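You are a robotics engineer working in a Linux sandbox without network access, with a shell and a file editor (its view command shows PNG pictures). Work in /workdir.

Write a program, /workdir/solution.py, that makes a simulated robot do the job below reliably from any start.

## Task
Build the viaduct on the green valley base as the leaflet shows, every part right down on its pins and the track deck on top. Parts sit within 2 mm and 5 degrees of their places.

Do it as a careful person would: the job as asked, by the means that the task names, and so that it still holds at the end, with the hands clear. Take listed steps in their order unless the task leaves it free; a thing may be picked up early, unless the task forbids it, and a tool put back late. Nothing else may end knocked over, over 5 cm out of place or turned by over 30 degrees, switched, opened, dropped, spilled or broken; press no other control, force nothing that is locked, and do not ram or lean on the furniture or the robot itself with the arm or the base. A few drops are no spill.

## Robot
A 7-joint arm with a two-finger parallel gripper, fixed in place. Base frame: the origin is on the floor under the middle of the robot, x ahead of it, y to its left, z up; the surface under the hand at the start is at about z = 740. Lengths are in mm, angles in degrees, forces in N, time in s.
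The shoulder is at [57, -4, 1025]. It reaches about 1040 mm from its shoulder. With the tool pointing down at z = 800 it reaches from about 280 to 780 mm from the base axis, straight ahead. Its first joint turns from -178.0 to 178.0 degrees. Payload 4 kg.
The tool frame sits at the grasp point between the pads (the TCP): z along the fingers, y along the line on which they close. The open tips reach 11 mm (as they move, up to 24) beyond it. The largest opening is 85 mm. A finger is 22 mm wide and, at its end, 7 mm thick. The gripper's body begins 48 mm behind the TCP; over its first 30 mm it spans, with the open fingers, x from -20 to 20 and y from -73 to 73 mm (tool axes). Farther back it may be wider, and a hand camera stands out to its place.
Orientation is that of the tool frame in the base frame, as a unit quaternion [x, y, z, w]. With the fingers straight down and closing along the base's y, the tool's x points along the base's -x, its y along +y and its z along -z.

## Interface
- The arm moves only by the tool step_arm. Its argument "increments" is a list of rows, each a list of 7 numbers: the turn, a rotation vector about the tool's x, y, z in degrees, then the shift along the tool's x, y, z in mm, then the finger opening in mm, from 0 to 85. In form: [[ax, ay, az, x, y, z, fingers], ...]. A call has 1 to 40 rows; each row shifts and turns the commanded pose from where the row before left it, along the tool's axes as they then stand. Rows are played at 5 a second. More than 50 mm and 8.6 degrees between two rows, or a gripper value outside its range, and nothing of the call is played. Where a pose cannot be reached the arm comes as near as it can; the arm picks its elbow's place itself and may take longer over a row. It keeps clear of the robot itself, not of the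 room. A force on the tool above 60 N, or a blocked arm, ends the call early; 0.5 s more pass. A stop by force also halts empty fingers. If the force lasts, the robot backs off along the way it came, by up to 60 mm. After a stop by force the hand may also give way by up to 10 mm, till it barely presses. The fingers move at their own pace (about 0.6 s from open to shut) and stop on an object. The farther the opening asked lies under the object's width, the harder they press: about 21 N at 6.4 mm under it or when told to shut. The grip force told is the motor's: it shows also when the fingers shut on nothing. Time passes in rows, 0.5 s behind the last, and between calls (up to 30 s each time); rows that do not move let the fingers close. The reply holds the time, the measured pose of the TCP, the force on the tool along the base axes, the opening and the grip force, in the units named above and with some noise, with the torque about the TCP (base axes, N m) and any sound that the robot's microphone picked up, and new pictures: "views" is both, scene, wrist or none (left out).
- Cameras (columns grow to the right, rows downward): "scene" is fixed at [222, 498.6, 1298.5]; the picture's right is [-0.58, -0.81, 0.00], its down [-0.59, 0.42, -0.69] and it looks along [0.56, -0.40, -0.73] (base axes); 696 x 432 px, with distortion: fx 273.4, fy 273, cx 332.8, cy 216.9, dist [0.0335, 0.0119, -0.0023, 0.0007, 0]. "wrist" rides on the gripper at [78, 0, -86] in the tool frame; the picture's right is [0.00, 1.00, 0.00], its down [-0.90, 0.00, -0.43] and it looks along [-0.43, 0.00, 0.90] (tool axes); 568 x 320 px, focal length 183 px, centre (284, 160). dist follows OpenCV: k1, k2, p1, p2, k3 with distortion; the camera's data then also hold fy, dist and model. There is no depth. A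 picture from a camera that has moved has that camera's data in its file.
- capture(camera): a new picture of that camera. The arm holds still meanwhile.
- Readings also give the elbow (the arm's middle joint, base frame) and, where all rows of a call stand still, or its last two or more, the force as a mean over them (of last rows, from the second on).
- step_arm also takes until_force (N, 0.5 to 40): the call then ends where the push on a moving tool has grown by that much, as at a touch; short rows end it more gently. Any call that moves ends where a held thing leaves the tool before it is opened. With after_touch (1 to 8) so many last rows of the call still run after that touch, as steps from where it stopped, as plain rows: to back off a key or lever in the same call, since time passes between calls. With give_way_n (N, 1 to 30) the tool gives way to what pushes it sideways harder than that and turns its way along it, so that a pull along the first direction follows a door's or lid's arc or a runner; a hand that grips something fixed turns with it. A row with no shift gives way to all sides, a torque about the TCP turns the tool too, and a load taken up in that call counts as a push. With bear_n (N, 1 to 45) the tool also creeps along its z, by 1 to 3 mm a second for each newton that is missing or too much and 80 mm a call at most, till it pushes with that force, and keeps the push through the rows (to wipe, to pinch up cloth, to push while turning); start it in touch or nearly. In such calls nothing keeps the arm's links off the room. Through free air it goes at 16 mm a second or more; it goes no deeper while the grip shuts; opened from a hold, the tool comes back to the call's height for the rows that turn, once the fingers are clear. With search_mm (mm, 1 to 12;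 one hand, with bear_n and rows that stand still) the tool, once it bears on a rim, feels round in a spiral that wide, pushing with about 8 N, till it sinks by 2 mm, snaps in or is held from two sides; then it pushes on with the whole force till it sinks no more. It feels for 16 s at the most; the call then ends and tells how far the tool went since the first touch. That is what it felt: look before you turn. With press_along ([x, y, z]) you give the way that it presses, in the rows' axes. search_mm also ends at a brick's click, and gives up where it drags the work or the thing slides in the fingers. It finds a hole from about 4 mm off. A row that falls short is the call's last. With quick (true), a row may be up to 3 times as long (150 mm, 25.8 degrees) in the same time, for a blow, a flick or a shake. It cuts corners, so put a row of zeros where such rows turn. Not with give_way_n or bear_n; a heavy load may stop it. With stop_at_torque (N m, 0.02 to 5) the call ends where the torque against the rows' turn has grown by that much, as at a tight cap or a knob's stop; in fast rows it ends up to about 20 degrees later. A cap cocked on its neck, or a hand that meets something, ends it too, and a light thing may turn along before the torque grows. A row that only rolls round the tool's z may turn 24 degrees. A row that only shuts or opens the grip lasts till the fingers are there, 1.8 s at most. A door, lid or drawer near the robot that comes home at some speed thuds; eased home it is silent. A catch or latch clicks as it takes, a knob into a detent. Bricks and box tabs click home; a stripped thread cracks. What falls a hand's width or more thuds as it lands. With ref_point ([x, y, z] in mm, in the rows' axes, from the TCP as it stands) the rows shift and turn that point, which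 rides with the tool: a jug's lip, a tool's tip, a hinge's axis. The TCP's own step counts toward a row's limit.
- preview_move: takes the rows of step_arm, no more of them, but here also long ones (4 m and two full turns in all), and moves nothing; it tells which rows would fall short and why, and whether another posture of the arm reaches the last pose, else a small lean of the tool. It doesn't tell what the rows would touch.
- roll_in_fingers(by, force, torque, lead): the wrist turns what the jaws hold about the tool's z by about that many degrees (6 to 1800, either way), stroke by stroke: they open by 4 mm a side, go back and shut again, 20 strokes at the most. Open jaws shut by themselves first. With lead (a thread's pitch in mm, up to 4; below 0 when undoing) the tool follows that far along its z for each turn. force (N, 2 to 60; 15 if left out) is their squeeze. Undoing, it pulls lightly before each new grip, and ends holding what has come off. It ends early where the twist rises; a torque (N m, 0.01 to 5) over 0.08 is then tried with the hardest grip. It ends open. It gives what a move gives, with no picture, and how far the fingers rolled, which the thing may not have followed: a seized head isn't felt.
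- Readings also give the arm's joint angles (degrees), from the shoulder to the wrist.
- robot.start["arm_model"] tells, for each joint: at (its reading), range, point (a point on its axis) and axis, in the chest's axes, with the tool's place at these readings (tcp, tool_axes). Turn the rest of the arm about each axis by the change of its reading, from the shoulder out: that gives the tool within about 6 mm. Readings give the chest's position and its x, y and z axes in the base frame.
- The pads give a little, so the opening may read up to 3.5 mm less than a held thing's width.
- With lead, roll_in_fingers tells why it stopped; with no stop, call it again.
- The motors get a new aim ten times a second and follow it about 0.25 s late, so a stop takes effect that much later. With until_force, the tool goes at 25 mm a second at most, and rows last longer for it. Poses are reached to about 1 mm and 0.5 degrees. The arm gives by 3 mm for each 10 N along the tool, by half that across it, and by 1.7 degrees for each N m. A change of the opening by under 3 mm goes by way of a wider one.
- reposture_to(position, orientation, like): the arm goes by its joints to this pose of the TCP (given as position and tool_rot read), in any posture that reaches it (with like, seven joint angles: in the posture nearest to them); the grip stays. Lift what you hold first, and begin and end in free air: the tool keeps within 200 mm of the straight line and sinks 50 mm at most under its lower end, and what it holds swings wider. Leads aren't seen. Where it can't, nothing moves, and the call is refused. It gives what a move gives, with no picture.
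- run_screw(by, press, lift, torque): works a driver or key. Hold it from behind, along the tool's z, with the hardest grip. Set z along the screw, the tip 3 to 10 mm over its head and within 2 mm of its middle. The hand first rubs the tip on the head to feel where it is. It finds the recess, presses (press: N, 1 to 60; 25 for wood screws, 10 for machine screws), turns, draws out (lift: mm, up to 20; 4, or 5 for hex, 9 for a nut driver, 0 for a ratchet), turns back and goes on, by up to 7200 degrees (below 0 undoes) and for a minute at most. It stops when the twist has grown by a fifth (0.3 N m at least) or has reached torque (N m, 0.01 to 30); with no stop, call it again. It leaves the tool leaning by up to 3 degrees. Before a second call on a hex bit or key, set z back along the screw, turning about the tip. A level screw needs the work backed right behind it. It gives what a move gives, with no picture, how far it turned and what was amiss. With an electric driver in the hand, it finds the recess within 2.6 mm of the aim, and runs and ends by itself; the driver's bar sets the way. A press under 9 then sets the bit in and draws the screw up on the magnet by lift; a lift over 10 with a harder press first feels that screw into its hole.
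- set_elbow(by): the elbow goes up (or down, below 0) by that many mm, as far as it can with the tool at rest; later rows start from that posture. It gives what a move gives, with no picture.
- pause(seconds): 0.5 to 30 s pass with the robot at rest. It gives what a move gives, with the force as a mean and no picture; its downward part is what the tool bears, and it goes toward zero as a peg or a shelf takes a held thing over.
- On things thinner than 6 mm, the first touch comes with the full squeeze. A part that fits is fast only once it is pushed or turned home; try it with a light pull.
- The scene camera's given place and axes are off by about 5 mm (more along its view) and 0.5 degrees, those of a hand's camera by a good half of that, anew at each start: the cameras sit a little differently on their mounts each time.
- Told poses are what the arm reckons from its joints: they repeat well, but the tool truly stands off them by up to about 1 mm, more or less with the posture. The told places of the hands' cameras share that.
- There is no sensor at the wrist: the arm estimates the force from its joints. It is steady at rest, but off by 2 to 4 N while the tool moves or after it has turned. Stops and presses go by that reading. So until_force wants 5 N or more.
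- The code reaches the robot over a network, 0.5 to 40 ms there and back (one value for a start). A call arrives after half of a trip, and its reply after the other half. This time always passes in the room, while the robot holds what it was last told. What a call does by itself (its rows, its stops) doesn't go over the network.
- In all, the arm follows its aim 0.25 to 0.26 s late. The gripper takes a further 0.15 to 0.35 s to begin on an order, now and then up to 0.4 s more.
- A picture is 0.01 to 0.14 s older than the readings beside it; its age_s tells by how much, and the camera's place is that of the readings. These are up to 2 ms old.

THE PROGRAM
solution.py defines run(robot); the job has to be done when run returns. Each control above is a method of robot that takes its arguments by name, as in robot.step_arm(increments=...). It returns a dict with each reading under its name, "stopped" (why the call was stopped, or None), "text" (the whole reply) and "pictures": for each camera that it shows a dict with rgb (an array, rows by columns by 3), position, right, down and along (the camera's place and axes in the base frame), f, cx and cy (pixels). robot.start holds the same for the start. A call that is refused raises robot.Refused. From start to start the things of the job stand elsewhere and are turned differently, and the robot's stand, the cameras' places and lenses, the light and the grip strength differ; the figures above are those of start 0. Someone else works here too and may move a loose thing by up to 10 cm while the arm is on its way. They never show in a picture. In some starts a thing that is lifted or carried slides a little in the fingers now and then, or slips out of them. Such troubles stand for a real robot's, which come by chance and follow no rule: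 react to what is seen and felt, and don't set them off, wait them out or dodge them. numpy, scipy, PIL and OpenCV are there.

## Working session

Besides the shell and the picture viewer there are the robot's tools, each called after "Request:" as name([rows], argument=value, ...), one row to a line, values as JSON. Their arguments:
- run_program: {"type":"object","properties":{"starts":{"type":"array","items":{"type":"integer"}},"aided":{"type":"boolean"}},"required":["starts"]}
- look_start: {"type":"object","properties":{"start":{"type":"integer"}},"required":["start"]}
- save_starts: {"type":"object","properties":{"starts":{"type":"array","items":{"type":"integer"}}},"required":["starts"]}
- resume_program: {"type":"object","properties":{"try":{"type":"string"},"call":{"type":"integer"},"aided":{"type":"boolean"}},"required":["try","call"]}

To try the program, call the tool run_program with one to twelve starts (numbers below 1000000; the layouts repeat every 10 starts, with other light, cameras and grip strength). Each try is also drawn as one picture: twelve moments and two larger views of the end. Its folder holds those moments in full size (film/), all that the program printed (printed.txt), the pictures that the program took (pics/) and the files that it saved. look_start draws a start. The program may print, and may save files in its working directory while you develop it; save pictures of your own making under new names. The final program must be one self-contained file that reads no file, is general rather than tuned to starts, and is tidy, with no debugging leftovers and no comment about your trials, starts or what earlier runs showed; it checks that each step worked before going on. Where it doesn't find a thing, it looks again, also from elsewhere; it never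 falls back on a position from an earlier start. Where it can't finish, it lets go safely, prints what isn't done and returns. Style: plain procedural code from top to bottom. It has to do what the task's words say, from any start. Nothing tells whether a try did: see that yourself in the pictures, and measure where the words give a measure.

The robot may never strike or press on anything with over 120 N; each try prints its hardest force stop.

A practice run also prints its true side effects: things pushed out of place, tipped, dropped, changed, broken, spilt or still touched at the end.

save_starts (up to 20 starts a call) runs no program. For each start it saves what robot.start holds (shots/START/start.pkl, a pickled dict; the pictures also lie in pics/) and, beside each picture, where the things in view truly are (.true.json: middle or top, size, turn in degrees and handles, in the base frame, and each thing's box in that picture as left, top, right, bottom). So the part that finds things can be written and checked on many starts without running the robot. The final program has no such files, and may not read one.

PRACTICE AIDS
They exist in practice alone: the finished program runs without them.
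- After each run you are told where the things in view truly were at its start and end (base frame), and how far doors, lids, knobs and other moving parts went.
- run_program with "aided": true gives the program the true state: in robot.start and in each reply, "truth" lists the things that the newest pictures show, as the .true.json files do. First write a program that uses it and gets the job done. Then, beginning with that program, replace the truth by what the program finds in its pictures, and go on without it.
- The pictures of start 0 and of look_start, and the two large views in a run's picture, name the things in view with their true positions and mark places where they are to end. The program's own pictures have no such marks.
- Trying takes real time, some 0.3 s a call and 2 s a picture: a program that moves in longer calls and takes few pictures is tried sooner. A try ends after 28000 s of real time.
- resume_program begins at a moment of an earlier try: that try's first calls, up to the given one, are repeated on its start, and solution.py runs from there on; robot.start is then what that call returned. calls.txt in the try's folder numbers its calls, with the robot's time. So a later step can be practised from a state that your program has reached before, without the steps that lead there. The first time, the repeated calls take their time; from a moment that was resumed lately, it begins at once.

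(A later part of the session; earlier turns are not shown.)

```bash
cd /workdir && cat src/s1_shapes.py src/s2_arm.py
```

```text
"""Builds the viaduct on the valley base, in the order of the leaflet.

The hand camera is calibrated on the grain of the table. The base and the parts are found by
fitting their known shapes to pictures. Each part is looked at closely, picked up, measured in the
fingers, lowered on its pins by feel and checked. Lengths are in mm and angles in degrees; a pose is
a 4 x 4 matrix in the robot's base frame.
"""
import heapq
import itertools

import cv2
import numpy as np
from scipy import ndimage
from scipy.optimize import differential_evolution, least_squares
from scipy.spatial import ConvexHull
from scipy.spatial.transform import Rotation


# ---------------------------------------------------------------- poses

UP = np.array([0.0, 0.0, 1.0])


def pose(position=(0, 0, 0), turn=(0, 0, 0)):
    """The pose with that position and rotation vector."""
    result = np.eye(4)
    result[:3, :3] = cv2.Rodrigues(np.radians(np.array(turn, float)))[0]
    result[:3, 3] = position
    return result


def flat_pose(x, y, z, yaw=0.0):
    return pose((x, y, z), (0, 0, yaw))


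def inverse(frame):
    return np.linalg.inv(frame)


def moved(frame, points):
    return np.asarray(points) @ frame[:3, :3].T + frame[:3, 3]


def raised(frame, height):
    return pose((0, 0, height)) @ frame


def turned_about(frame, point, turn):
    return pose(point, turn) @ pose(-np.asarray(point)) @ frame


def turn_of(frame):
    return Rotation.from_matrix(frame[:3, :3]).as_rotvec(degrees=True)


def heading(vector):
    return np.degrees(np.arctan2(vector[1], vector[0]))


def length(vector):
    return np.linalg.norm(vector, axis=-1)


def unit(vector):
    return vector / np.maximum(length(vector), 1e-9)[..., None]


def angle_between(a, b):
    return np.degrees(np.arccos(np.clip(unit(a) @ unit(b), -1, 1)))


def lattice(*axes):
    """All combinations of the values along the axes, one to a row."""
    return np.stack(np.meshgrid(*axes, indexing="ij"), -1).reshape(-1, len(axes)).astype(float)


def batches(rows):
    return [rows[first:first + 1500] for first in range(0, len(rows), 1500)]


def around(span, step):
    """Values from -span to span, with zero among them, at most a step apart."""
    return np.linspace(-span, span, 2 * int(np.ceil(span / step)) + 1)


# ---------------------------------------------------------------- shapes

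def solid(corners, is_pin=False):
    """A convex body: its corners and its outward face planes."""
    corners = np.array(corners, float)
    planes = ConvexHull(corners).equations
    first = np.unique(planes.round(4) + 0.0, axis=0, return_index=True)[1]
    return {"corners": corners, "planes": planes[first], "is_pin": is_pin}


def block(xs, ys, zs):
    return solid(list(itertools.product(xs, ys, zs)))


def pin(x, y, z, radius, height):
    rings = ((radius, 0), (radius, height - radius * 0.9), (1.0, height))
    angles = np.arange(8) * np.pi / 4
    return solid([(x + r * np.cos(a), y + r * np.sin(a), z + h) for r, h in rings for a in angles],
                 is_pin=True)


def depth_outside(body, points):
    """For each point, how far it lies outside the body's planes (below 0: inside)."""
    return (points @ body["planes"][:, :3].T + body["planes"][:, 3]).max(-1)


def inside_any(bodies, points):
    result = np.zeros(len(points), bool)
    for body in bodies:
        result |= depth_outside(body, points) < 0
    return result


def edge_pieces(bodies, piece_length):
    """The edges in short pieces: rows of middle, half vector, both face normals and a pin flag."""
    pieces = []
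    for body in bodies:
        corners, planes = body["corners"], body["planes"]
        others = [other for other in bodies if other is not body]
        on_face = np.abs(corners @ planes[:, :3].T + planes[:, 3]) < 1e-3
        for i, j in itertools.combinations(range(len(planes)), 2):
            ends = corners[on_face[:, i] & on_face[:, j]]
            if len(ends) < 2:
                continue
            count = int(np.ceil(length(ends[1] - ends[0]) / piece_length))
            half = (ends[1] - ends[0]) / count / 2
            a, b = planes[i, :3], planes[j, :3]
            beside = 0.1 * unit(np.array([b - 2 * a, a - 2 * b, a + b]))
            for k in range(count):
                middle = ends[0] + half * (2 * k + 1)
                filled = inside_any(others, middle + beside)
                is_seam = (filled[0] or filled[1]) and not filled[2]
                if not is_seam:
                    pieces.append([*middle, *half, *a, *b, body["is_pin"]])
    return np.array(pieces)


def skin_points(bodies, spacing):
    """Points that cover the faces of the bodies, corners and edges included."""
    points = []
    for body in bodies:
        for a, b, c in body["corners"][ConvexHull(body["corners"]).simplices]:
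            count = int(np.ceil(max(length(a - b), length(b - c), length(c - a)) / spacing))
            steps = lattice(range(count + 1), range(count + 1))
            steps = steps[steps.sum(1) <= count] / count
            points.append(a + steps @ [b - a, c - a])
    points = np.concatenate(points)
    first = np.unique(np.round(points / (0.7 * spacing)), axis=0, return_index=True)[1]
    return np.concatenate([points[first]] + [body["corners"] for body in bodies])


def resting_poses(corners, middle):
    """The ways in which a body can lie on the plane z = 0, the upright one first."""
    planes = solid(corners)["planes"]
    rests = []
    for plane in planes[np.argsort(planes[:, 2])]:
        height = -plane[:3] @ middle - plane[3]
        slants = length(np.cross(planes[:, :3], plane[:3]))
        depths = -planes @ [*middle + height * plane[:3], 1]
        if (depths[slants > 1e-3] / slants[slants > 1e-3]).min() > 0.1 * height:
            axis = unit(np.cross(UP, plane[:3]) + (1e-6, 0, 0))
            rests.append(pose((0, 0, height), axis * angle_between(plane[:3], -UP)) @ pose(-middle))
    return rests


def hole_rims(places):
    """The edge pieces round the holes in a part's underside."""
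    return [[x + 2.9 * np.cos(a), y + 2.9 * np.sin(a), 0, -1.2 * np.sin(a), 1.2 * np.cos(a), 0,
             *-UP, *-UP, 0] for x, y in places for a in np.arange(8) * np.pi / 4]


def shape(bodies, colour, grip_axes=(), marks=(), piece_length=7.0):
    """A part of the kit. Its origin is the middle of its underside; x runs along the viaduct."""
    bulk = np.concatenate([body["corners"] for body in bodies if not body["is_pin"]])
    corners = np.concatenate([body["corners"] for body in bodies])
    corners = corners[ConvexHull(corners).vertices]
    middle, edges = (bulk.min(0) + bulk.max(0)) / 2, edge_pieces(bodies, piece_length)
    return {"bodies": bodies, "colour": colour, "grip_axes": grip_axes, "corners": corners,
            "size": np.ptp(bulk, axis=0), "middle": middle, "rests": resting_poses(corners, middle),
            "edges": np.array([*edges, *marks]), "main edges": edges[edges[:, 12] == 0],
            "skin": skin_points(bodies, piece_length)}


def pin_pair(x, z):
    return [pin(x, y, z, 2.5, 8.2) for y in (-9, 9)]


def pier_shape(height):
    return shape([block((-9, 9), (-16, 16), (0, height))] + pin_pair(0, height), "stone", (0, 1),
                 HOLE_PAIR)


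def channel(half_length, outer, inner, bottom, floor, top):
    xs = (-half_length, half_length)
    return [block(xs, (-outer, outer), (bottom, floor)),
            block(xs, (inner, outer), (floor, top)), block(xs, (-outer, -inner), (floor, top))]


HOLE_PAIR = hole_rims(((0, -9), (0, 9)))
FOOTING_OUTLINE = ((-13, -19), (0, -28), (13, -19), (13, 19), (0, 28), (-13, 19))
VALLEY_X = (-216, -167, -110, -70, -42, 42, 70, 110, 167, 216)
VALLEY_Z = (60, 60, 36, 36, 12, 12, 24, 24, 60, 60)
VALLEY_HALF_WIDTH = 48
RIVER_HALF_WIDTH = 42


def valley_shape():
    slices = [solid([(VALLEY_X[k], y, z) for k in (i, i + 1) for z in (0, VALLEY_Z[k])
                     for y in (-VALLEY_HALF_WIDTH, VALLEY_HALF_WIDTH)])
              for i in range(len(VALLEY_X) - 1)]
    pins = [body for x in (-192, -90, 0, 90, 192)
            for body in pin_pair(x, np.interp(x, VALLEY_X, VALLEY_Z))]
    banks = [[x, y, min(VALLEY_Z), 0, 4, 0, *UP, *UP, 0]
             for x in (-RIVER_HALF_WIDTH, RIVER_HALF_WIDTH) for y in range(-44, 45, 8)]
    return shape(slices + pins, "green", marks=banks, piece_length=10.0)


SHAPES = {
    "base": valley_shape(),
    "abutment": shape([block((-20, 20), (-19, 19), (0, 40)), block((-9.4, 20), (-19, 19), (40, 59)),
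                       pin(-16, 0, 40, 2, 5)], "stone", (0, 1)),
    "footing": shape([solid([(x, y, z) for x, y in FOOTING_OUTLINE for z in (0, 14)])]
                     + pin_pair(0, 14), "grey", (0,), HOLE_PAIR),
    "short pier": pier_shape(38),
    "medium pier": pier_shape(50),
    "tall pier": pier_shape(62),
    "cap": shape([block((-12, 12), (-19, 19), (0, 12)), pin(-6, 0, 12, 2, 5), pin(6, 0, 12, 2, 5)],
                 "grey", (0, 1), HOLE_PAIR),
    "girder": shape(channel(44.4, 11.6, 8.55, 0, 6, 16), "red", (1,)),
    "deck": shape(channel(179.8, 14.6, 12.6, 7, 10, 17) + [block((-179.8, 179.8), (-8, 8), (0, 7))],
                  "part", (1,), piece_length=12.0),
}

# The leaflet: each part with its place on the base (x, z, yaw), in building order.
LEAFLET = [
    ("abutment", -190, 60, 180), ("abutment", 190, 60, 0),
    ("footing", -90, 36, 0), ("footing", 0, 12, 0), ("footing", 90, 24, 0),
    ("short pier", -90, 50, 0), ("tall pier", 0, 26, 0), ("medium pier", 90, 38, 0),
    ("cap", -90, 88, 0), ("cap", 0, 88, 0), ("cap", 90, 88, 0),
    ("girder", -135, 100, 0), ("girder", -45, 100, 0), ("girder", 45, 100, 0),
    ("girder", 135, 100, 0),
    ("deck", 0, 109, 0),
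]


def tip_reach(opening):
    """How far the finger tips stand beyond the TCP; the fingers swing on links."""
    return np.sqrt(57.15 ** 2 - (opening / 2 - 4.9) ** 2) - 32.0


def hand_bodies(opening):
    """The two fingers and the rest of the hand, as convex bodies in the tool frame."""
    tip, y = tip_reach(opening), opening / 2

    def pair(half_width, *outline):
        return [solid([(x, side * b, z) for x in (-half_width, half_width) for b, z in outline])
                for side in (-1, 1)]

    fingers = pair(11, (y, tip), (y + 7.5, tip), (y + 12.5, tip - 8), (y + 14, tip - 38),
                   (y, tip - 38))
    rest = pair(19.5, (y, tip - 45), (y + 14, tip - 45), (22, -92), (5, -92), (5, -82))
    rest += pair(14, (y, tip - 37), (y + 30, tip - 38), (69 + y / 9, -48 - y / 1.5), (60, -96),
                 (25, -100))
    angles = np.arange(12) * np.pi / 6
    rest += [block((-18, 18), (-30, 30), (-100, -53)),
             solid([(r * np.cos(a), r * np.sin(a), z) for a in angles
                    for r, z in ((39, -95), (42, -330))]),
             block((-56, -28), (-20, 20), (-132, -85)),
             solid([(x, b, z) for x, z in ((92, -82), (103, -108), (64, -95), (38, -135))
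                    for b in (-22, 22)]),
             block((30, 80), (-47, 47), (-170, -138))]
    return fingers, rest


# ---------------------------------------------------------------- the arm's joints

SHOULDER = np.array([60.0, 0.0, 1025.0])
UPPER_ARM, FOREARM, HAND_LENGTH = 420.8, 314.4, 309.5
JOINT_LIMITS = np.array([175, 126, 175, 145, 175, 117, 175])
FULL_REACH = 728.0
ELBOW_ROOM = 90.0
SWIVELS = np.radians(np.arange(-60, 61, 10))


def tool_pose(position, camera_side, tilt):
    """The hand with its camera toward a heading; a tilt above 0 swings the fingers that way too."""
    return pose(position, (0, 0, camera_side)) @ pose(turn=(0, -tilt, 0)) @ pose(turn=(180, 0, 0))


def wrist_of(tool):
    return tool[:3, 3] - HAND_LENGTH * tool[:3, 2]


def arm_at(joints):
    """The tool's pose and the elbow's place at these joint angles."""
    q = joints
    elbow = (pose(SHOULDER, (0, 0, q[0])) @ pose(turn=(0, q[1], 0))
             @ pose((0, 0, UPPER_ARM), (0, 0, -q[2])))
    tool = (elbow @ pose(turn=(0, q[3], 0)) @ pose((0, 0, FOREARM), (0, 0, -q[4]))
            @ pose(turn=(0, q[5], 0)) @ pose((0, 0, HAND_LENGTH), (0, 0, 180 - q[6])))
    return tool, elbow[:3, 3]


def postures(tool):
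    """Joint angles and elbow places that give this pose, one for each swivel of the elbow."""
    line = wrist_of(tool) - SHOULDER
    span = length(line)
    if not 200 < span < UPPER_ARM + FOREARM:
        return np.zeros((0, 7)), np.zeros((0, 3))
    ahead = line / span
    side = unit(np.cross(UP, ahead))
    along = (span ** 2 + UPPER_ARM ** 2 - FOREARM ** 2) / (2 * span)
    out = np.outer(np.cos(SWIVELS), np.cross(ahead, side)) + np.outer(np.sin(SWIVELS), side)
    upper = (along * ahead + np.sqrt(UPPER_ARM ** 2 - along ** 2) * out) / UPPER_ARM
    fore = (line - UPPER_ARM * upper) / FOREARM
    hand = np.broadcast_to(tool[:3, 2], fore.shape)
    shoulder_axis, elbow_axis = unit(np.cross(UP, upper)), unit(np.cross(upper, fore))
    wrist_axis = unit(np.cross(fore, hand))

    def roll(a, b, axis):
        return np.arctan2((np.cross(a, b) * axis).sum(-1), (a * b).sum(-1))

    joints = [np.stack([np.arctan2(upper[:, 1], upper[:, 0]), np.arccos(upper[:, 2]),
                        -roll(shoulder_axis, elbow_axis, upper), roll(upper, fore, elbow_axis),
                        -roll(elbow_axis, flip * wrist_axis, fore),
                        roll(fore, hand, flip * wrist_axis),
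                        -roll(flip * wrist_axis, -tool[:3, 1], hand)], 1) for flip in (1, -1)]
    return np.degrees(np.concatenate(joints)), np.tile(SHOULDER + UPPER_ARM * upper, (2, 1))


def best_posture(job, tool):
    """The easiest joint angles for a pose and their strain, or None where there are none."""
    joints, elbows = postures(tool)
    if length(wrist_of(tool) - SHOULDER) > FULL_REACH + 1 or not len(joints):
        return None
    room = (JOINT_LIMITS - np.abs(joints)).min(1)
    from_wall = wall_distance(job, elbows)
    strain = (np.tile(SWIVELS, 2) ** 2 + (np.maximum(30 - room, 0) / 25) ** 2
              + 2 * (np.maximum(22 - np.abs(joints[:, 5]), 0) / 15) ** 2
              + (joints[:, 4] / 140) ** 2 + 0.3 * (joints[:, 5] < 0)
              + (np.maximum(12 - joints[:, 1], 0) / 12) ** 2
              + (np.maximum(190 - from_wall, 0) / 60) ** 2)
    strain[(room < 7) | (from_wall < ELBOW_ROOM + 25) | (np.abs(joints[:, 0]) > 120)] = np.inf
    best = strain.argmin()
    return (joints[best], strain[best]) if np.isfinite(strain[best]) else None


def leaned_into_reach(tool, pivot):
    """The pose, leaned about a point as little as brings it into reach, and that lean."""
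    axis = unit(np.cross(wrist_of(tool) - pivot, SHOULDER - pivot))
    far, arm = length(SHOULDER - pivot), length(wrist_of(tool) - pivot)
    widest = np.arccos(np.clip((far ** 2 + arm ** 2 - FULL_REACH ** 2) / (2 * far * arm), -1, 1))
    lean = max(angle_between(wrist_of(tool) - pivot, SHOULDER - pivot) - np.degrees(widest), 0.0)
    return turned_about(tool, pivot, lean * axis), lean


def wall_distance(job, points):
    """How far each point is from the nearest wall or leaflet."""
    distance = np.full(len(points), 1000.0)
    for wall in job["walls"]:
        distance = np.minimum(distance, depth_outside(wall, points))
    return distance
```

```bash
cd /workdir && cat src/s3_move.py src/s4_camera.py
```

```text
# ---------------------------------------------------------------- obstacles

FAR = 25.0
TALLEST_PART = 70.0


def bodies_at(bodies, frame):
    back = inverse(frame)
    return [{"corners": moved(frame, body["corners"]), "planes": body["planes"] @ back,
             "is_pin": body["is_pin"]} for body in bodies]


def all_but(things, *left_out):
    return [thing for thing in things if not any(thing is other for other in left_out)]


def known_things(job):
    return ([job["base"]] if job["base"] else []) + job["built"] + job["loose"]


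def obstacles(job, without=None):
    """All that stands on the table as convex bodies, packed for clearance()."""
    bodies = list(job["clutter"])
    for thing in known_things(job):
        if thing is not without:
            boxed = [block(*zip(b["corners"].min(0), b["corners"].max(0))) if b["is_pin"] else b
                     for b in SHAPES[thing["kind"]]["bodies"]]
            bodies += bodies_at(boxed, thing["pose"])
    return {"low": np.array([body["corners"].min(0) for body in bodies]) - FAR,
            "high": np.array([body["corners"].max(0) for body in bodies]) + FAR,
            "planes": np.array([np.resize(body["planes"], (8, 4)) for body in bodies])}


def clearance(things, points):
    """The least distance of the points from the obstacles, up to FAR."""
    least = FAR
    near = ((things["low"] < points.max(0)) & (things["high"] > points.min(0))).all(1)
    for planes, high in zip(things["planes"][near], things["high"][near]):
        low_points = points[points[:, 2] < high[2]]
        least = min(least, (planes[:, :3] @ low_points.T + planes[:, 3:]).max(0).min())
    return least


def hand_points(job, opening):
    """Points on the fingers and on the rest of the hand, in the tool frame."""
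    key = int(round(opening))
    if key not in job["hand points"]:
        fingers, rest = hand_bodies(key)
        job["hand points"][key] = skin_points(fingers, 5), skin_points(rest, 13)
    return job["hand points"][key]


def hand_room(job, things, tool, opening):
    """The room round the hand; its bulky upper part is given a wider berth than the fingers."""
    fingers, rest = (moved(tool, points) for points in hand_points(job, opening))
    return min(clearance(things, fingers), clearance(things, rest) - 3,
               wall_distance(job, fingers).min() - 3, wall_distance(job, rest).min() - 6,
               rest[:, 2].min() - job["table"] - 5)


# ---------------------------------------------------------------- moving

LEVELS = np.array([110, 135, 160, 185, 215, 250])


def take_in(job, reply):
    """Keeps the readings of a reply."""
    job["reply"] = reply
    job["tool"] = pose(reply["position"],
                       Rotation.from_quat(reply["tool_rot"]).as_rotvec(degrees=True))
    job["opening"] = float(np.clip(reply["gripper_width"], 0, 85))
    return reply


def safe_share(job, goal):
    """How much of the straight way to a pose the tool can go before the elbow nears a wall."""
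    elbow, now, then = job["reply"]["elbow"], postures(job["tool"])[1], postures(goal)[1]
    if not (len(now) and len(then)):
        return 1.0
    swivel = length(now - elbow).argmin()
    first, last = wall_distance(job, np.array([elbow, elbow + then[swivel] - now[swivel]]))
    return max(first - ELBOW_ROOM, 0) / (first - last) if last < min(first - 1, ELBOW_ROOM) else 1.0


def slide(job, goal, step=30.0, **options):
    """Moves the tool straight toward a pose."""
    start, share = job["tool"], safe_share(job, goal)
    shift, turn = share * (goal - start)[:3, 3], share * turn_of(inverse(start) @ goal)
    count = int(np.clip(np.ceil(max(length(shift) / step, length(turn) / 5)), 1, 40))
    rows = [[*turn / count, *shift @ (start @ pose(turn=turn * k / count))[:3, :3] / count,
             job["grip"]] for k in range(count)]
    take_in(job, job["robot"].step_arm(increments=np.array(rows).tolist(), **options))


def set_grip(job, opening):
    job["grip"] = float(opening)
    take_in(job, job["robot"].step_arm(increments=[[0, 0, 0, 0, 0, 0, job["grip"]]] * 2))


def tip_of(tool):
    return moved(tool, (0, 0, 20))


def hover(tool, height):
    above = raised(tool, height)
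    return leaned_into_reach(above, tip_of(above))[0]


def shut_empty(job):
    """Shuts the fingers for looking about. If they catch something, they leave it and go higher."""
    for _ in range(3):
        set_grip(job, 0)
        if job["opening"] < 2:
            break
        note(job, "BAD SHUT", job["opening"])  # DBG
        set_grip(job, min(job["opening"] + 8, 85))
        slide(job, hover(job["tool"], 25), step=8)


def nearest_posture(tool, like):
    joints = postures(tool)[0]
    joints = joints[(np.abs(joints) < JOINT_LIMITS - 2).all(1)]
    return joints[length(joints - like).argmin()] if len(joints) else None


def room_at(job, things, tool, headroom=0.0):
    """The room round the hand and what it holds, if they are to stay that far above the table."""
    room, floor = hand_room(job, things, tool, job["opening"]), job["table"] + headroom
    if job["held"]:
        part = moved(tool @ job["in hand"], SHAPES[job["held"]["kind"]]["skin"])
        room = min(room, clearance(things, part), wall_distance(job, part).min(),
                   part[:, 2].min() - floor)
    return min(room, tip_of(tool)[2] - floor - 10)


def swing_is_free(job, things, start, end):
    """Whether the arm can go by its joints from one posture to the other."""
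    ends = [arm_at(start)[0], arm_at(end)[0]]
    needed = np.clip(min(room_at(job, things, tool) for tool in ends) - 1, 6, 14)
    count = int(max(length((ends[1] - ends[0])[:3, 3]) / 12,
                    np.abs((end - start) / (2, 2, 4, 3, 4, 3, 5)).max())) + 3
    for share in sorted(np.linspace(0, 1, count), key=lambda share: share * 4 % 1):
        tool, elbow = arm_at(start + share * (end - start))
        if (wall_distance(job, elbow[None])[0] < ELBOW_ROOM
                or room_at(job, things, tool, TALLEST_PART - 5) < needed):
            return False
    return True


def off_the_walls(job, tool):
    """The pose, shifted level until the hand has room to swing."""
    points = moved(tool, hand_points(job, job["opening"])[1])
    for wall in job["walls"]:
        lack = max(30 - depth_outside(wall, points).min(), 0)
        tool = pose(lack * unit(wall["planes"][0, :3] * (1, 1, 0))) @ tool
    return tool


def stops_over(job, tool, joints, levels):
    """Stops from which the arm may swing: each with the way to it from a pose, and its posture."""
    stops = []
    for lift in np.unique(np.maximum(job["table"] + levels - tool[2, 3], 0)):
        above = hover(tool, lift)
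        clear = off_the_walls(job, above)
        before = joints
        joints = before if np.allclose(clear, tool) else nearest_posture(clear, before)
        if joints is None or np.abs(joints - before).max() > 100:
            break
        stops.append({"via": above, "tool": clear, "joints": joints})
    return stops


def stops_between(job, start, end):
    """Stops on the way from one stop to another, and over the middle of the work area."""
    tools = []
    for share, level in itertools.product(np.linspace(0, 1, 5), (120, 160, 210, 290)):
        tool = arm_at(start["joints"] + share * (end["joints"] - start["joints"]))[0]
        on_the_way = (start["tool"] + share * (end["tool"] - start["tool"]))[:2, 3]
        for place in (on_the_way, job["middle"]):
            tools.append(pose([*place, job["table"] + level] - tool[:3, 3]) @ tool)
        tools.append(tool_pose(tools[-1][:3, 3], heading(tool[:3, 0]), 0))
    tools = [hover(off_the_walls(job, tool), 0) for tool in tools]
    found = [best_posture(job, tool) for tool in tools]
    return [{"tool": tool, "joints": best[0]} for tool, best in zip(tools, found) if best]


def find_route(job, goal, levels):
    """The lowest and shortest chain of stops, with free swings between, that leads to a pose."""
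    found, things = best_posture(job, goal), obstacles(job, job["held"])
    starts = stops_over(job, job["tool"], np.array(job["reply"]["joint angles"]), levels)
    ends = stops_over(job, goal, found[0], levels) if found else []
    if not (starts and ends):
        return None
    stops = ends + starts + stops_between(job, starts[0], ends[0])
    joints = np.array([stop["joints"] for stop in stops])
    heights = np.array([stop["tool"][2, 3] - job["table"] for stop in stops])
    costs = length(joints[:, None] - joints) / 2 + heights
    to_go = costs[:, :len(ends)].min(1) * (np.arange(len(stops)) >= len(ends))
    queue = sorted((heights[i] + to_go[i], heights[i], [i])
                   for i in range(len(ends), len(ends) + len(starts)))
    unreached = set(range(len(stops)))
    while queue:
        _, cost, chain = heapq.heappop(queue)
        last, last_swing = chain[-1], joints[chain[-2:]]
        if last in unreached and (len(chain) == 1 or swing_is_free(job, things, *last_swing)):
            if last < len(ends):
                return [stops[i] for i in chain]
            unreached.remove(last)
            for i in unreached:
                further = cost + costs[last, i]
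                heapq.heappush(queue, (further + to_go[i], further, chain + [i]))
    return None


def slide_through(job, poses):
    """Slides along the poses in turn and tells whether nothing stopped the arm."""
    for tool in poses:
        if length(tool[:3, 3] - job["tool"][:3, 3]) > 2:
            slide(job, tool)
            if job["reply"]["stopped"]:
                return False
    return True


def swing(job, tool, joints, halvings=3):
    """Goes to a pose by the joints, in halves if the arc is wide. Tells whether it got there."""
    half_way = (joints + job["reply"]["joint angles"]) / 2
    middle = arm_at(half_way)[0]
    bulge = (middle - (job["tool"] + tool) / 2)[:3, 3]
    sag = min(job["tool"][2, 3], tool[2, 3]) - middle[2, 3]
    if not halvings or (length(bulge) < 140 and sag < 25):
        try:
            reply = job["robot"].reposture_to(
                position=tool[:3, 3].tolist(), like=joints.tolist(),
                orientation=Rotation.from_matrix(tool[:3, :3]).as_quat().tolist())
            return not take_in(job, reply)["stopped"]
        except job["robot"].Refused:
            if not halvings:
                return False
    return swing(job, middle, half_way, halvings - 1) and swing(job, tool, joints, halvings - 1)


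def travel(job, goal):
    """Takes the tool over all obstacles to a pose in free air and tells whether it got there."""
    for lowest in (0, 1, 3):
        route = find_route(job, goal, LEVELS[lowest:])
        if lowest or not route or len(route) > 2: note(job, "  route", lowest, route and [round(s["tool"][2, 3]) for s in route])  # DBG
        if not (route and slide_through(job, [route[0]["via"], route[0]["tool"]])):
            break
        if (np.abs(route[0]["joints"] - job["reply"]["joint angles"]).max() < 25
                and all(swing(job, stop["tool"], stop["joints"]) for stop in route[1:])):
            return (slide_through(job, [route[-1]["via"], goal])
                    and length(job["tool"][:3, 3] - goal[:3, 3]) < 4)
        if job["reply"]["stopped"]:
            break
    return False


# ---------------------------------------------------------------- pictures

def project(view, points):
    """Pixel places of points; those behind the camera land far outside the picture."""
    local = (points - view["camera"][:3, 3]) @ view["camera"][:3, :3]
    return local[..., :2] / np.maximum(local[..., 2:], 1e-3) * view["focal"] + view["centre"]


def rays(view, pixels):
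    flat = (pixels - view["centre"]) / view["focal"]
    return flat @ view["camera"][:3, :2].T + view["camera"][:3, 2]


def on_level(view, pixels, z):
    """Where the pixels' rays meet a level plane."""
    eye, way = view["camera"][:3, 3], rays(view, pixels)
    return eye + way * (z - eye[2]) / np.minimum(way[..., 2:], -1e-3)


def look_up(image, pixels, outside=0):
    """The image's values at the nearest pixels."""
    u, v = np.moveaxis(np.rint(np.clip(pixels, -9, 9999)).astype(int), -1, 0)
    within = (u >= 0) & (v >= 0) & (u < image.shape[1]) & (v < image.shape[0])
    return np.where(within, image[v * within, u * within], outside)


def from_above(view, image, points, outside=0.0):
    """The image as it falls on a two-dimensional grid of points."""
    pixels = np.clip(project(view, points), -9, 9999).astype(np.float32)
    return cv2.remap(image.astype(np.float32), pixels, None, cv2.INTER_LINEAR, borderValue=outside)


def outline_mask(view, bodies, frame, margin=0):
    """The pixels that the bodies cover, widened by a margin."""
    mask = np.zeros(view["rgb"].shape[:2], np.uint8)
    for body in bodies:
        corners = moved(frame, body["corners"])
        depth = (corners - view["camera"][:3, 3]) @ view["camera"][:3, 2] - 8
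        cuts = [corners[i] + (corners[j] - corners[i]) * depth[i] / (depth[i] - depth[j])
                for i in np.flatnonzero(depth > 0) for j in np.flatnonzero(depth <= 0)]
        if (depth > 0).any():
            pixels = project(view, np.array([*corners[depth > 0], *cuts]))
            cv2.fillConvexPoly(mask, cv2.convexHull(np.rint(pixels).astype(np.int32)), 1)
    return cv2.dilate(mask, np.ones((2 * margin + 1,) * 2, np.uint8)) > 0


def ramp(values, zero, one):
    return np.clip((values - zero) / (one - zero), 0, 1)


def tones(rgb):
    """Lightness, redness and yellowness, all logarithmic: light and colour cast only shift them."""
    red, green, blue = np.moveaxis(np.log(cv2.GaussianBlur(rgb, (0, 0), 0.8) + 2), -1, 0)
    return np.stack([(red + green + blue) / 3, red - green, green - blue], -1)


def wood_tone(view, tone, table):
    """The tone of the table top: of the large, light areas within the arm's reach, the warmest."""
    pixels = lattice(range(0, tone.shape[1], 4), range(0, tone.shape[0], 4))
    u, v = pixels.astype(int).T
    near = view["clear"][v, u] & (length(on_level(view, pixels, table)[:, :2]) < 900)
    samples = tone[v, u][near] if near.sum() > 50 else tone[v, u]
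    samples = samples[samples[:, 0] > np.percentile(samples[:, 0], 80) - 0.7]
    warmth = samples @ (0, 3, 1)
    warm = np.median(samples[np.abs(warmth - np.percentile(warmth, 88)).argsort()[:200]], axis=0)
    return np.median(samples[length(samples[:, 1:] - warm[1:]) < 0.08], axis=0)


def sort_colours(job, view, wood=None):
    """Gives each pixel its likeness, from 0 to 1, to each of the kit's colours."""
    tone = tones(view["rgb"])
    wood = wood_tone(view, tone, job["table"]) if wood is None else wood.copy()
    woody = view["clear"] & (length(tone[..., 1:] - wood[1:]) < 0.05)
    if woody.sum() > 2000:
        wood[0] = np.percentile(tone[woody, 0], 60)
    light, red, yellow = np.moveaxis(tone - wood, -1, 0)
    green = ramp(red, -0.10, -0.17) * ramp(yellow, 0.0, 0.12)
    neutral = ramp(red, 0.25, 0.15) * ramp(red, -0.28, -0.18) * (1 - green)
    dull = ramp(yellow + 1.2 * red + 0.27 * np.clip(light, -1.25, 0), -0.12, -0.19)
    pale = ramp(yellow + 0.08 * np.clip(light, -1, 0), -0.09, -0.15)
    colours = {"green": green,
               "blue": ramp(red, -0.22, -0.35) * ramp(yellow, -0.12, -0.22),
               "red": ramp(red, 0.2, 0.36),
               "grey": neutral * pale * ramp(light, -1.5, -1.1),
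               "stone": neutral * dull * ramp(light, 0.12, -0.02)}
    colours["part"] = np.max([colours["red"], neutral * dull, pale * ramp(red, -0.3, -0.2),
                              ramp(red - yellow, 0.12, 0.2)], axis=0)
    colours["thing"] = np.max([*colours.values(), dull, ramp(light, -1.0, -1.3)], axis=0)
    colours["not table"] = np.maximum(colours["thing"], ramp(light, -0.4, -0.6))
    colours["shade"] = neutral * ramp(light, -0.3, -0.45) * ramp(light, -1.5, -1.1)
    view["colours"] = {name: np.float16(cv2.morphologyEx(image, cv2.MORPH_CLOSE, np.ones((5, 5))))
                       for name, image in colours.items()}
    view["wood"] = wood


def aim_view(job, view):
    """Applies the hand camera's calibration to a view and masks the hand in it."""
    view["camera"] = view["tool"] @ job["mount"]
    fingers, rest = hand_bodies(view["opening"])
    margin = 2 if job["calibrated"] else 14
    view["clear"] = ~(outline_mask(view, fingers, view["tool"], margin)
                      | outline_mask(view, rest[:5], view["tool"], 2 * margin))


def told_pose(picture):
    axes = np.stack([picture[name] for name in ("right", "down", "along")], 1)
    return pose(picture["position"], Rotation.from_matrix(axes).as_rotvec(degrees=True))


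def make_view(job, reply, camera):
    picture = reply["pictures"][camera]
    rgb = np.asarray(picture["rgb"], np.float32)
    view = {"tool": job["tool"], "camera": told_pose(picture), "opening": job["opening"],
            "rgb": rgb, "focal": np.array([picture["f"], picture.get("fy", picture["f"])]),
            "centre": np.array([picture["cx"], picture["cy"]])}
    if "dist" in picture:
        lens = np.diag([*view["focal"], 1.0])
        lens[:2, 2] = view["centre"]
        view["rgb"] = cv2.undistort(rgb, lens, np.asarray(picture["dist"], float))
    view["clear"] = view["rgb"].max(-1) > 0
    if camera == "wrist":
        aim_view(job, view)
    sort_colours(job, view, job["wood"] if camera == "wrist" else None)
    return view


def snap(job, camera="wrist"):
    """Lets the arm come to rest and takes a picture."""
    reply = job["robot"].step_arm(increments=[[0, 0, 0, 0, 0, 0, job["grip"]]], views=camera)
    return make_view(job, take_in(job, reply), camera)


def vantage(job, target, camera_side, tilt, distance):
    """The tool pose that shows a point at that distance, clear of the fingers."""
    tool = tool_pose((0, 0, 0), camera_side, tilt)
    seen = moved(tool @ job["mount"], distance * unit(np.array([0, -0.15, 1])))
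    return pose(target - seen) @ tool


def look_at(job, target, camera_side, tilt, distance):
    """Takes a picture of a point from as near the wished vantage as the arm can get."""
    things = obstacles(job, job["held"])
    changes = lattice(around(100, 20), around(40, 10), (0, 30, 60))
    tried = 0
    for turn, nod, back in changes[np.argsort(length(changes / (30, 15, 40)), kind="stable")]:
        tool = vantage(job, target, camera_side + turn, tilt + nod, distance + back)
        found = best_posture(job, tool)
        if found and found[1] < 2.5 and room_at(job, things, tool) > 15:
            if travel(job, tool):
                return [snap(job)]
            tried += 1
            if tried == 3:
                break
    return []


# ---------------------------------------------------------------- calibration

def table_grid(job, xs, ys):
    """A grid of points on the table, laid out along the base."""
    grid = moved(job["front"], lattice(xs, ys, [0])).reshape(len(xs), len(ys), 3)
    grid[..., 2] = job["table"]
    return grid


def grain_matches(job, views):
    """Pixels that show the same spot of wood grain in two views, with their weights."""
    grid = table_grid(job, np.arange(-400, 401), np.arange(-520, 81))
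    maps = []
    for view in views:
        flat = from_above(view, np.log(view["rgb"] @ np.float32([0.2, 0.4, 0.4]) + 4), grid)
        eye = view["camera"][:3, 3]
        usable = from_above(view, view["clear"] & (view["colours"]["thing"] < 0.7), grid) > 0.9
        usable &= length(grid - eye) ** 2 / (eye[2] - job["table"]) < 620
        maps.append((cv2.GaussianBlur(flat, (0, 0), 1.2) - cv2.GaussianBlur(flat, (0, 0), 5),
                     cv2.erode(usable.astype(np.uint8), np.ones((55, 55)), borderValue=0)))
    matches = []
    for i, j in itertools.combinations(range(len(views)), 2):
        found = []
        for a, b in np.argwhere((maps[i][1] & maps[j][1])[30:-30:20, 30:-30:20]) * 20 + 30:
            fit = cv2.matchTemplate(maps[j][0][a - 30:a + 31, b - 30:b + 31],
                                    maps[i][0][a - 18:a + 19, b - 18:b + 19], cv2.TM_CCOEFF_NORMED)
            k, m = np.unravel_index(fit.argmax(), fit.shape)
            if fit[k, m] < 0.7 or min(k, m) == 0 or max(k, m) == 24:
                continue
            c = fit[k - 1:k + 2, m - 1:m + 2].astype(float)
            mixed = (c[2, 2] + c[0, 0] - c[0, 2] - c[2, 0]) / 4
            sharpness = -np.array([[c[2, 1] + c[0, 1] - 2 * c[1, 1], mixed],
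                                   [mixed, c[1, 2] + c[1, 0] - 2 * c[1, 1]]])
            if np.linalg.eigvalsh(sharpness)[0] > 0.003:
                slope = np.array([c[2, 1] - c[0, 1], c[1, 2] - c[1, 0]]) / 2
                shift = np.linalg.solve(sharpness, slope) + (k - 12, m - 12)
                axes = job["front"][:3, :2]
                found.append((project(views[i], grid[a, b]),
                              project(views[j], grid[a, b] + axes @ shift),
                              axes @ np.linalg.cholesky(sharpness / 0.15)))
        if found:
            matches.append((i, j, *(np.array(column) for column in zip(*found))))
    return matches


def calibrate(job, views):
    """Finds how the camera sits on its mount, and the table's height, so that all views agree."""
    values, table, mount = np.zeros(7), job["table"], job["mount"]

    def mismatch(values, matches):
        error = pose(values[:3], values[3:6])
        aimed = [dict(view, camera=view["tool"] @ mount @ error) for view in views]
        z = table + values[6]
        gaps = [np.einsum("ni,nij->nj", on_level(aimed[i], a, z) - on_level(aimed[j], b, z), w)
                for i, j, a, b, w in matches]
        return np.concatenate([gap.ravel() for gap in gaps] + [values / (9, 9, 9, 1, 1, 1, 9)])

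    for tolerance in (1.0, 0.3, 0.25):
        matches = grain_matches(job, views)
        as_told = tolerance < 1 and abs(values[6]) < 8
        limits = np.array([30, 30, 30, 5, 5, 5, 0.2 if as_told else 40])
        values = np.clip(values, -0.9 * limits, 0.9 * limits)
        result = least_squares(mismatch, values, args=(matches,), bounds=(-limits, limits),
                               loss="cauchy", f_scale=tolerance)
        values = result.x
        job.update(mount=mount @ pose(values[:3], values[3:6]), table=table + values[6])
        job["calibrated"] = len(result.fun) > 200 and np.median(np.abs(result.fun)) < 0.5
        for view in views:
            aim_view(job, view)
    return job["calibrated"]
```

```bash
cd /workdir && cat src/s5_fit.py src/s6_survey.py
```

```text
# ---------------------------------------------------------------- fitting shapes to pictures

PROFILE_STEP = 0.5
RESTRAINT = 0.6


def middle_of(thing):
    return moved(thing["pose"], SHAPES[thing["kind"]]["middle"])


def bulk_of(kind):
    return [body for body in SHAPES[kind]["bodies"] if not body["is_pin"]]


def blockers(things):
    """The face planes of the things' bodies, packed for is_hidden()."""
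    return np.array([np.resize(body["planes"], (8, 4)) @ inverse(thing["pose"])
                     for thing in things for body in bulk_of(thing["kind"])]).reshape(-1, 8, 4)


def is_hidden(planes, points, eye):
    """For each point, whether one of the bodies lies between it and the eye."""
    at_point = np.einsum("bpk,nk->nbp", planes[..., :3], points) + planes[..., 3] + 0.2
    change = at_point - (planes[..., :3] @ eye + planes[..., 3] + 0.2)
    crossing = at_point / np.where(change == 0, 1e-9, change)
    enters = np.where(change >= 0, crossing, 0).max(2, initial=0)
    leaves = np.where(change < 0, crossing, 1).min(2, initial=1)
    return (enters < leaves).any(1)


def in_sight(view, planes, points):
    shown = look_up(view["clear"], project(view, points), False)
    shown[shown] = ~is_hidden(planes, points[shown], view["camera"][:3, 3])
    return shown


def seen_edges(view, things, planes):
    """The middles and ends of those edge pieces of the things that a view shows."""
    middles, ends = [], []
    for thing in things:
        edges = SHAPES[thing["kind"]]["edges"]
        to_eye = moved(inverse(thing["pose"]), view["camera"][:3, 3]) - edges[:, :3]
        one, other = ((to_eye * edges[:, k:k + 3]).sum(1) > 0 for k in (6, 9))
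        edges = edges[np.where(edges[:, 12] > 0, one ^ other, one | other)]
        middles.append(moved(thing["pose"], edges[:, :3]))
        ends.append(moved(thing["pose"], edges[:, :3] + edges[:, 3:6]))
    middles, ends = np.concatenate(middles), np.concatenate(ends)
    shown = in_sight(view, planes, middles)
    return middles[shown], ends[shown]


def edge_profiles(view, pixels, along, across, steps):
    """Across each piece, step by step: how strong an edge lies there, and exactly where."""
    offsets = PROFILE_STEP * np.arange(-steps - 5, steps + 6)
    line = pixels[:, None] + across[:, None] * offsets[:, None]
    colour = np.mean([cv2.remap(view["rgb"], np.float32(line + share * along[:, None]), None,
                                cv2.INTER_CUBIC, borderMode=cv2.BORDER_REPLICATE)
                      for share in around(0.8, 0.3)], axis=0)
    level = ndimage.gaussian_filter1d(colour, 6, axis=1) + 6
    change = ndimage.gaussian_filter1d(colour, 1.4, axis=1, order=1) / PROFILE_STEP
    in_light = (change * unit(level)).sum(-1)
    size = np.sqrt(9 * (change ** 2).sum(-1) - 8.5 * in_light ** 2)
    before, after = np.roll(size, 1, 1), np.roll(size, -1, 1)
    is_peak = (size >= before) & (size > after) & look_up(view["clear"], line, False)
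    bend = np.maximum(4 * size - 2 * (before + after), 1e-6)
    where = offsets + PROFILE_STEP * (after - before) / bend
    strength = is_peak * size ** 2 / (size ** 2 + (0.05 * length(level)) ** 2)
    return strength[:, 5:-5], np.where(is_peak, where, offsets)[:, 5:-5]


def measure_edges(things, planes, views, moves, steps):
    """For all seen edge pieces: weight, shift in pixels for each move, and the edges near by."""
    pivot = middle_of(things[0])
    rows = []
    for view in views:
        middles, ends = seen_edges(view, things, planes)
        if len(middles):
            pixels = project(view, middles)
            along = project(view, ends) - pixels
            across = unit(along[:, ::-1] * (-1, 1))
            speeds = moves[:, None, :3] + np.cross(np.radians(moves[:, None, 3:]), middles - pivot)
            shifts = ((project(view, middles + speeds / 100) - pixels) * across).sum(-1).T * 100
            rows.append((np.minimum(length(along), 5) / 3, shifts,
                         *edge_profiles(view, pixels, along, across, steps)))
    return [np.concatenate(column) for column in zip(*rows)]


def best_on_grid(weights, shifts, strength):
    """The amounts of the moves, each within -1 and 1, that lay the most pieces on edges."""
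    spans = np.minimum(np.abs(shifts).max(0), 15) + 0.01
    spacing = max(0.8, (np.prod(2 * spans + 1) / 4000) ** (1 / len(spans)))
    amounts = lattice(*[around(1, spacing / span) for span in spans])
    near = ndimage.gaussian_filter1d(ndimage.maximum_filter1d(strength, 3, axis=1),
                                     1.2 * spacing, axis=1) * weights[:, None]
    places = PROFILE_STEP * (np.arange(near.shape[1]) - near.shape[1] // 2)
    scores = sum(np.interp(amounts @ shift, places, row, 0, 0) for shift, row in zip(shifts, near))
    return amounts[(scores * (1 - 0.03 * length(amounts))).argmax()]


def best_near_by(weights, shifts, strength, where, reach, so_far):
    """The further amounts of the moves that lay the pieces best on the nearest edges."""
    nearest = (np.arange(len(where)), (strength * np.exp(-(where / reach) ** 2)).argmax(1))
    amounts = np.zeros(shifts.shape[1])
    for tolerance in reach * np.array([1, 0.6, 0.4, 0.3, 0.3]):
        misses = (shifts @ amounts - where[nearest]) / tolerance
        pull = shifts.T * weights * strength[nearest] / (1 + misses ** 2)
        amounts = np.linalg.solve(pull @ shifts + RESTRAINT * np.eye(len(amounts)),
                                  pull @ where[nearest] - RESTRAINT * so_far)
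    return amounts


def fit_edges(things, others, views, moves):
    """Moves the things as one until their edges lie on those in the views.

    Each move is a shift and a turn about the first thing's middle, as large as is to be searched.
    Gives the change of pose, the share of the edges that the pictures bear out, and their amount.
    """
    change, moves, so_far = np.eye(4), np.array(moves, float), 0.0
    for steps, reach in ((30, None), (6, 1.8), (4, 1.2), (4, 1.0)):
        placed = [dict(thing, pose=change @ thing["pose"]) for thing in things]
        measured = measure_edges(placed, blockers(placed + others), views, moves, steps)
        if not measured or len(measured[0]) < 6:
            return np.eye(4), 0.0, 0.0
        weights, shifts, strength, where = measured
        amounts = best_near_by(*measured, reach, so_far) if reach else best_on_grid(*measured[:3])
        so_far, move = so_far + amounts, amounts @ moves
        change = pose(move[:3]) @ turned_about(change, middle_of(placed[0]), move[3:])
    borne_out = (strength * np.exp(-(where - (shifts @ amounts)[:, None]) ** 2)).max(1)
    return change, np.average(borne_out, weights=weights), weights.sum()


def level_moves(shift, turn):
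    return np.diag([shift, shift, 0, 0, 0, turn])[[0, 1, 5]]


def any_moves(thing, shift):
    """Moves every way, each of which takes the ends of a part about that far."""
    axes, size = thing["pose"][:3, :3].T, SHAPES[thing["kind"]]["size"]
    turns = np.degrees(2 * shift / np.sqrt(size @ size - size ** 2))
    return np.block([[shift * axes, 0 * axes], [0 * axes, turns[:, None] * axes]])


def turn_for(thing, shift):
    """The turn that shifts one end of a part by so much against the other."""
    return np.degrees(shift / SHAPES[thing["kind"]]["size"].max())


def track_on_top(views, deck):
    """How well the views show the dark track on the deck's top and red steel on its underside."""
    points = lattice(around(160, 20), (-3, 3), (0, 10))
    agrees = [[1.0]]
    for view in views:
        shown = points[in_sight(view, blockers([deck]), moved(deck["pose"], points))]
        red = look_up(view["colours"]["red"], project(view, moved(deck["pose"], shown)))
        agrees.append(np.where(shown[:, 2] > 0, 1 - red, red))
    return np.concatenate(agrees).mean()


def colour_share(thing, others, views, unseen=0.0):
    """How much of what the views show of a thing has its colour.

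    A grey face that is in shade takes on the tint of the table, so mere shade counts for it too.
    """
    shape, planes = SHAPES[thing["kind"]], blockers([thing] + others)
    inset = shape["size"] / 2 - 3
    skin, inner = (moved(thing["pose"], points) for points in (
        shape["skin"], np.clip(shape["skin"], shape["middle"] - inset, shape["middle"] + inset)))
    values = []
    for view in views:
        if length(view["camera"][:3, 3] - middle_of(thing)) < 450:
            pixels = project(view, inner[in_sight(view, planes, skin)])
            own, shade = (look_up(view["colours"][name], pixels)
                          for name in (shape["colour"], "shade"))
            values.extend(np.maximum(own, 0.7 * shade) if shape["colour"] == "grey" else own)
    if len(values) <= 0.2 * len(skin):
        return unseen
    track = track_on_top(views, thing) if thing["kind"] == "deck" else 1.0
    return np.mean(values) * ramp(track, -0.7, 0.7)


# ---------------------------------------------------------------- the base and the room

LEAFLET_LEAN = 22.0
# Where to look, in the base's axes, with the turn and the tilt of the hand.
SURVEY_STOPS = ((130, -360, -50, 5), (220, -150, -40, 20), (230, 60, -20, 20), (90, -70, 0, 20),
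                (0, 70, 0, 22), (-130, -70, 0, 20), (-240, 70, 10, 22), (-370, -60, 20, 20),
                (-350, -300, 70, 10), (-100, -400, 20, -5))


def base_likeness(views, z, guesses):
    """For each guess (x, y, yaw), how well grass and river lie where the base would have them."""
    top = lattice(around(200, 25), (-32, 0, 32), [0])
    rim = np.concatenate([lattice(around(200, 50), (-64, 64), [0]),
                          lattice((-232, 232), (-32, 0, 32), [0])])
    spots = np.concatenate([top, rim])
    turn = np.exp(1j * np.radians(guesses[:, 2:]))
    flat = turn * (spots[:, 0] + 1j * spots[:, 1]) + guesses[:, :1] + 1j * guesses[:, 1:2]
    heights = np.broadcast_to(z + np.interp(spots[:, 0], VALLEY_X, VALLEY_Z), flat.shape)
    points = np.stack([flat.real, flat.imag, heights], -1)
    on_top = np.arange(len(spots)) < len(top)
    river = on_top & (np.abs(spots[:, 0]) < RIVER_HALF_WIDTH)
    total = np.zeros(len(guesses))
    for view in views:
        pixels = project(view, points)
        shown = np.float32(look_up(view["clear"], pixels))
        green, blue = (look_up(view["colours"][name], pixels) * shown for name in ("green", "blue"))
        total += np.where(on_top, np.where(river, 2 * blue - green, green), -green - blue).sum(1)
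    return total / len(top)


def spot_base(job, views):
    """Roughly places the base, by its colours. Its y axis points away from the robot."""
    guesses = lattice(np.arange(450, 900, 20), around(80, 2), around(40, 8))
    bearing = np.radians(guesses[:, 1])
    guesses = np.stack([guesses[:, 0] * np.cos(bearing), guesses[:, 0] * np.sin(bearing),
                        guesses[:, 1] + guesses[:, 2] - 90], 1)
    for span in (24, 6, 0):
        scores = np.concatenate([base_likeness(views, job["table"], some)
                                 for some in batches(guesses)])
        best = guesses[scores >= scores.max() - 1e-6]
        best = best[len(best) // 2]
        guesses = best + span * lattice(*[around(1, 0.2)] * 3) * (1, 1, 0.3)
    if scores.max() < 0.45:
        return False
    job["front"] = flat_pose(best[0], best[1], job["table"], best[2])
    job["middle"] = moved(job["front"], (0, -240, 0))[:2]
    return True


def leaning_wall(slope, offset, left, right):
    front = np.array([slope, -1, np.tan(np.radians(LEAFLET_LEAN)), offset])
    return [front / length(front[:3]), [-1, 0, 0, left], [1, 0, 0, -right]]


def leaflet_walls(xs, ys, hidden):
    """A leaning wall for each long straight line behind which the table is hidden."""
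    deep = ndimage.binary_opening(ndimage.binary_closing(hidden, np.ones((3, 5))), np.ones((1, 25)))
    foot = np.where(deep.any(1), ys[deep.argmax(1)], np.inf)
    lines = lattice(around(0.25, 0.01), np.arange(-100, 300, 2))
    walls = []
    for _ in range(3):
        line = max((slope * xs + offset for slope, offset in lines),
                   key=lambda line: np.count_nonzero(np.abs(line - foot) < 5))
        runs = ndimage.label(foot < line + 40)[0]
        votes = np.bincount(runs[np.abs(line - foot) < 5], minlength=1)
        if votes.max() > 40:
            run = runs == votes.argmax()
            on_line = run & (np.abs(line - foot) < 5)
            walls.append(leaning_wall(*np.polyfit(xs[on_line], foot[on_line] - 2, 1),
                                      xs[run].min() - 10, xs[run].max() + 10))
            foot[run] = np.inf
    return walls


def find_walls(job, views):
    """Takes the table's ends for walls, and what hides it behind the base for leaning leaflets."""
    xs, ys = np.arange(-640, 641, 2.0), np.arange(-440, 301, 2.0)
    grid = table_grid(job, xs, ys)
    bare, seen = np.zeros((2, *grid.shape[:2]))
    for view in views:
        weight = from_above(view, view["clear"], grid) / length(grid - view["camera"][:3, 3]) ** 4
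        bare += weight * (1 - from_above(view, view["colours"]["thing"], grid))
        seen += weight
    behind = ys > VALLEY_HALF_WIDTH + 10
    walls = leaflet_walls(xs, ys[behind], (bare < 0.25 * seen)[:, behind]) if job["base"] else []
    walls = walls or [leaning_wall(0, VALLEY_HALF_WIDTH, -2000, 2000)]
    job["dbg2"] = bare / (seen + 1e-30)  # DBG
    known = (seen[:, ~behind] > 0).sum(1)
    is_table = (bare > 0.5 * seen)[:, ~behind].sum(1) > np.maximum(0.35 * known, 10)
    for side in (-1, 1):
        end = (side * xs)[is_table].max(initial=max(VALLEY_X))
        if ((side * xs > end) & (known > 60)).sum() > 20:
            walls.append([[-side, 0, 0, end + 1]])
    job["walls"] = [{"planes": np.array(planes) @ inverse(job["front"])} for planes in walls]


def seek_base(job):
    """Looks for the base in the first pictures and then, if need be, from above on all sides."""
    views = [make_view(job, job["reply"], camera) for camera in job["reply"]["pictures"]]
    for bearing in (0, -25, 25, None):
        if spot_base(job, views):
            find_walls(job, views)
            return True
        if bearing is not None:
            place = moved(flat_pose(0, 0, job["table"], bearing), (550, 0, 260))
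            if travel(job, tool_pose(place, bearing, 25)):
                views += [snap(job), snap(job, "scene")]
    return False


def survey(job):
    """Pictures of the work area from all round, each time from other places."""
    away = heading(job["front"][:3, 1])
    first = np.sign(job["reply"]["joint angles"][6])
    aside = moved(flat_pose(0, 0, 0, 140 * job["surveys"]), (45 * bool(job["surveys"]), 0, 0))
    job["surveys"] += 1
    views = []
    for turn in (135, 45, -45, -135):
        place = aside + (*job["middle"], job["table"] + 170)
        if travel(job, tool_pose(place, away + first * turn, 0)):
            views.append(snap(job))
    if views and not job["base"]:
        job["wood"] = np.median([view["wood"] for view in views], axis=0)
        for view in views:
            sort_colours(job, view, job["wood"])
        spot_base(job, views)
        find_walls(job, views)
    for x, y, turn, tilt in SURVEY_STOPS:
        views += look_at(job, aside + moved(job["front"], (x, y, 0)), away + turn, tilt, 270)
    return views
```

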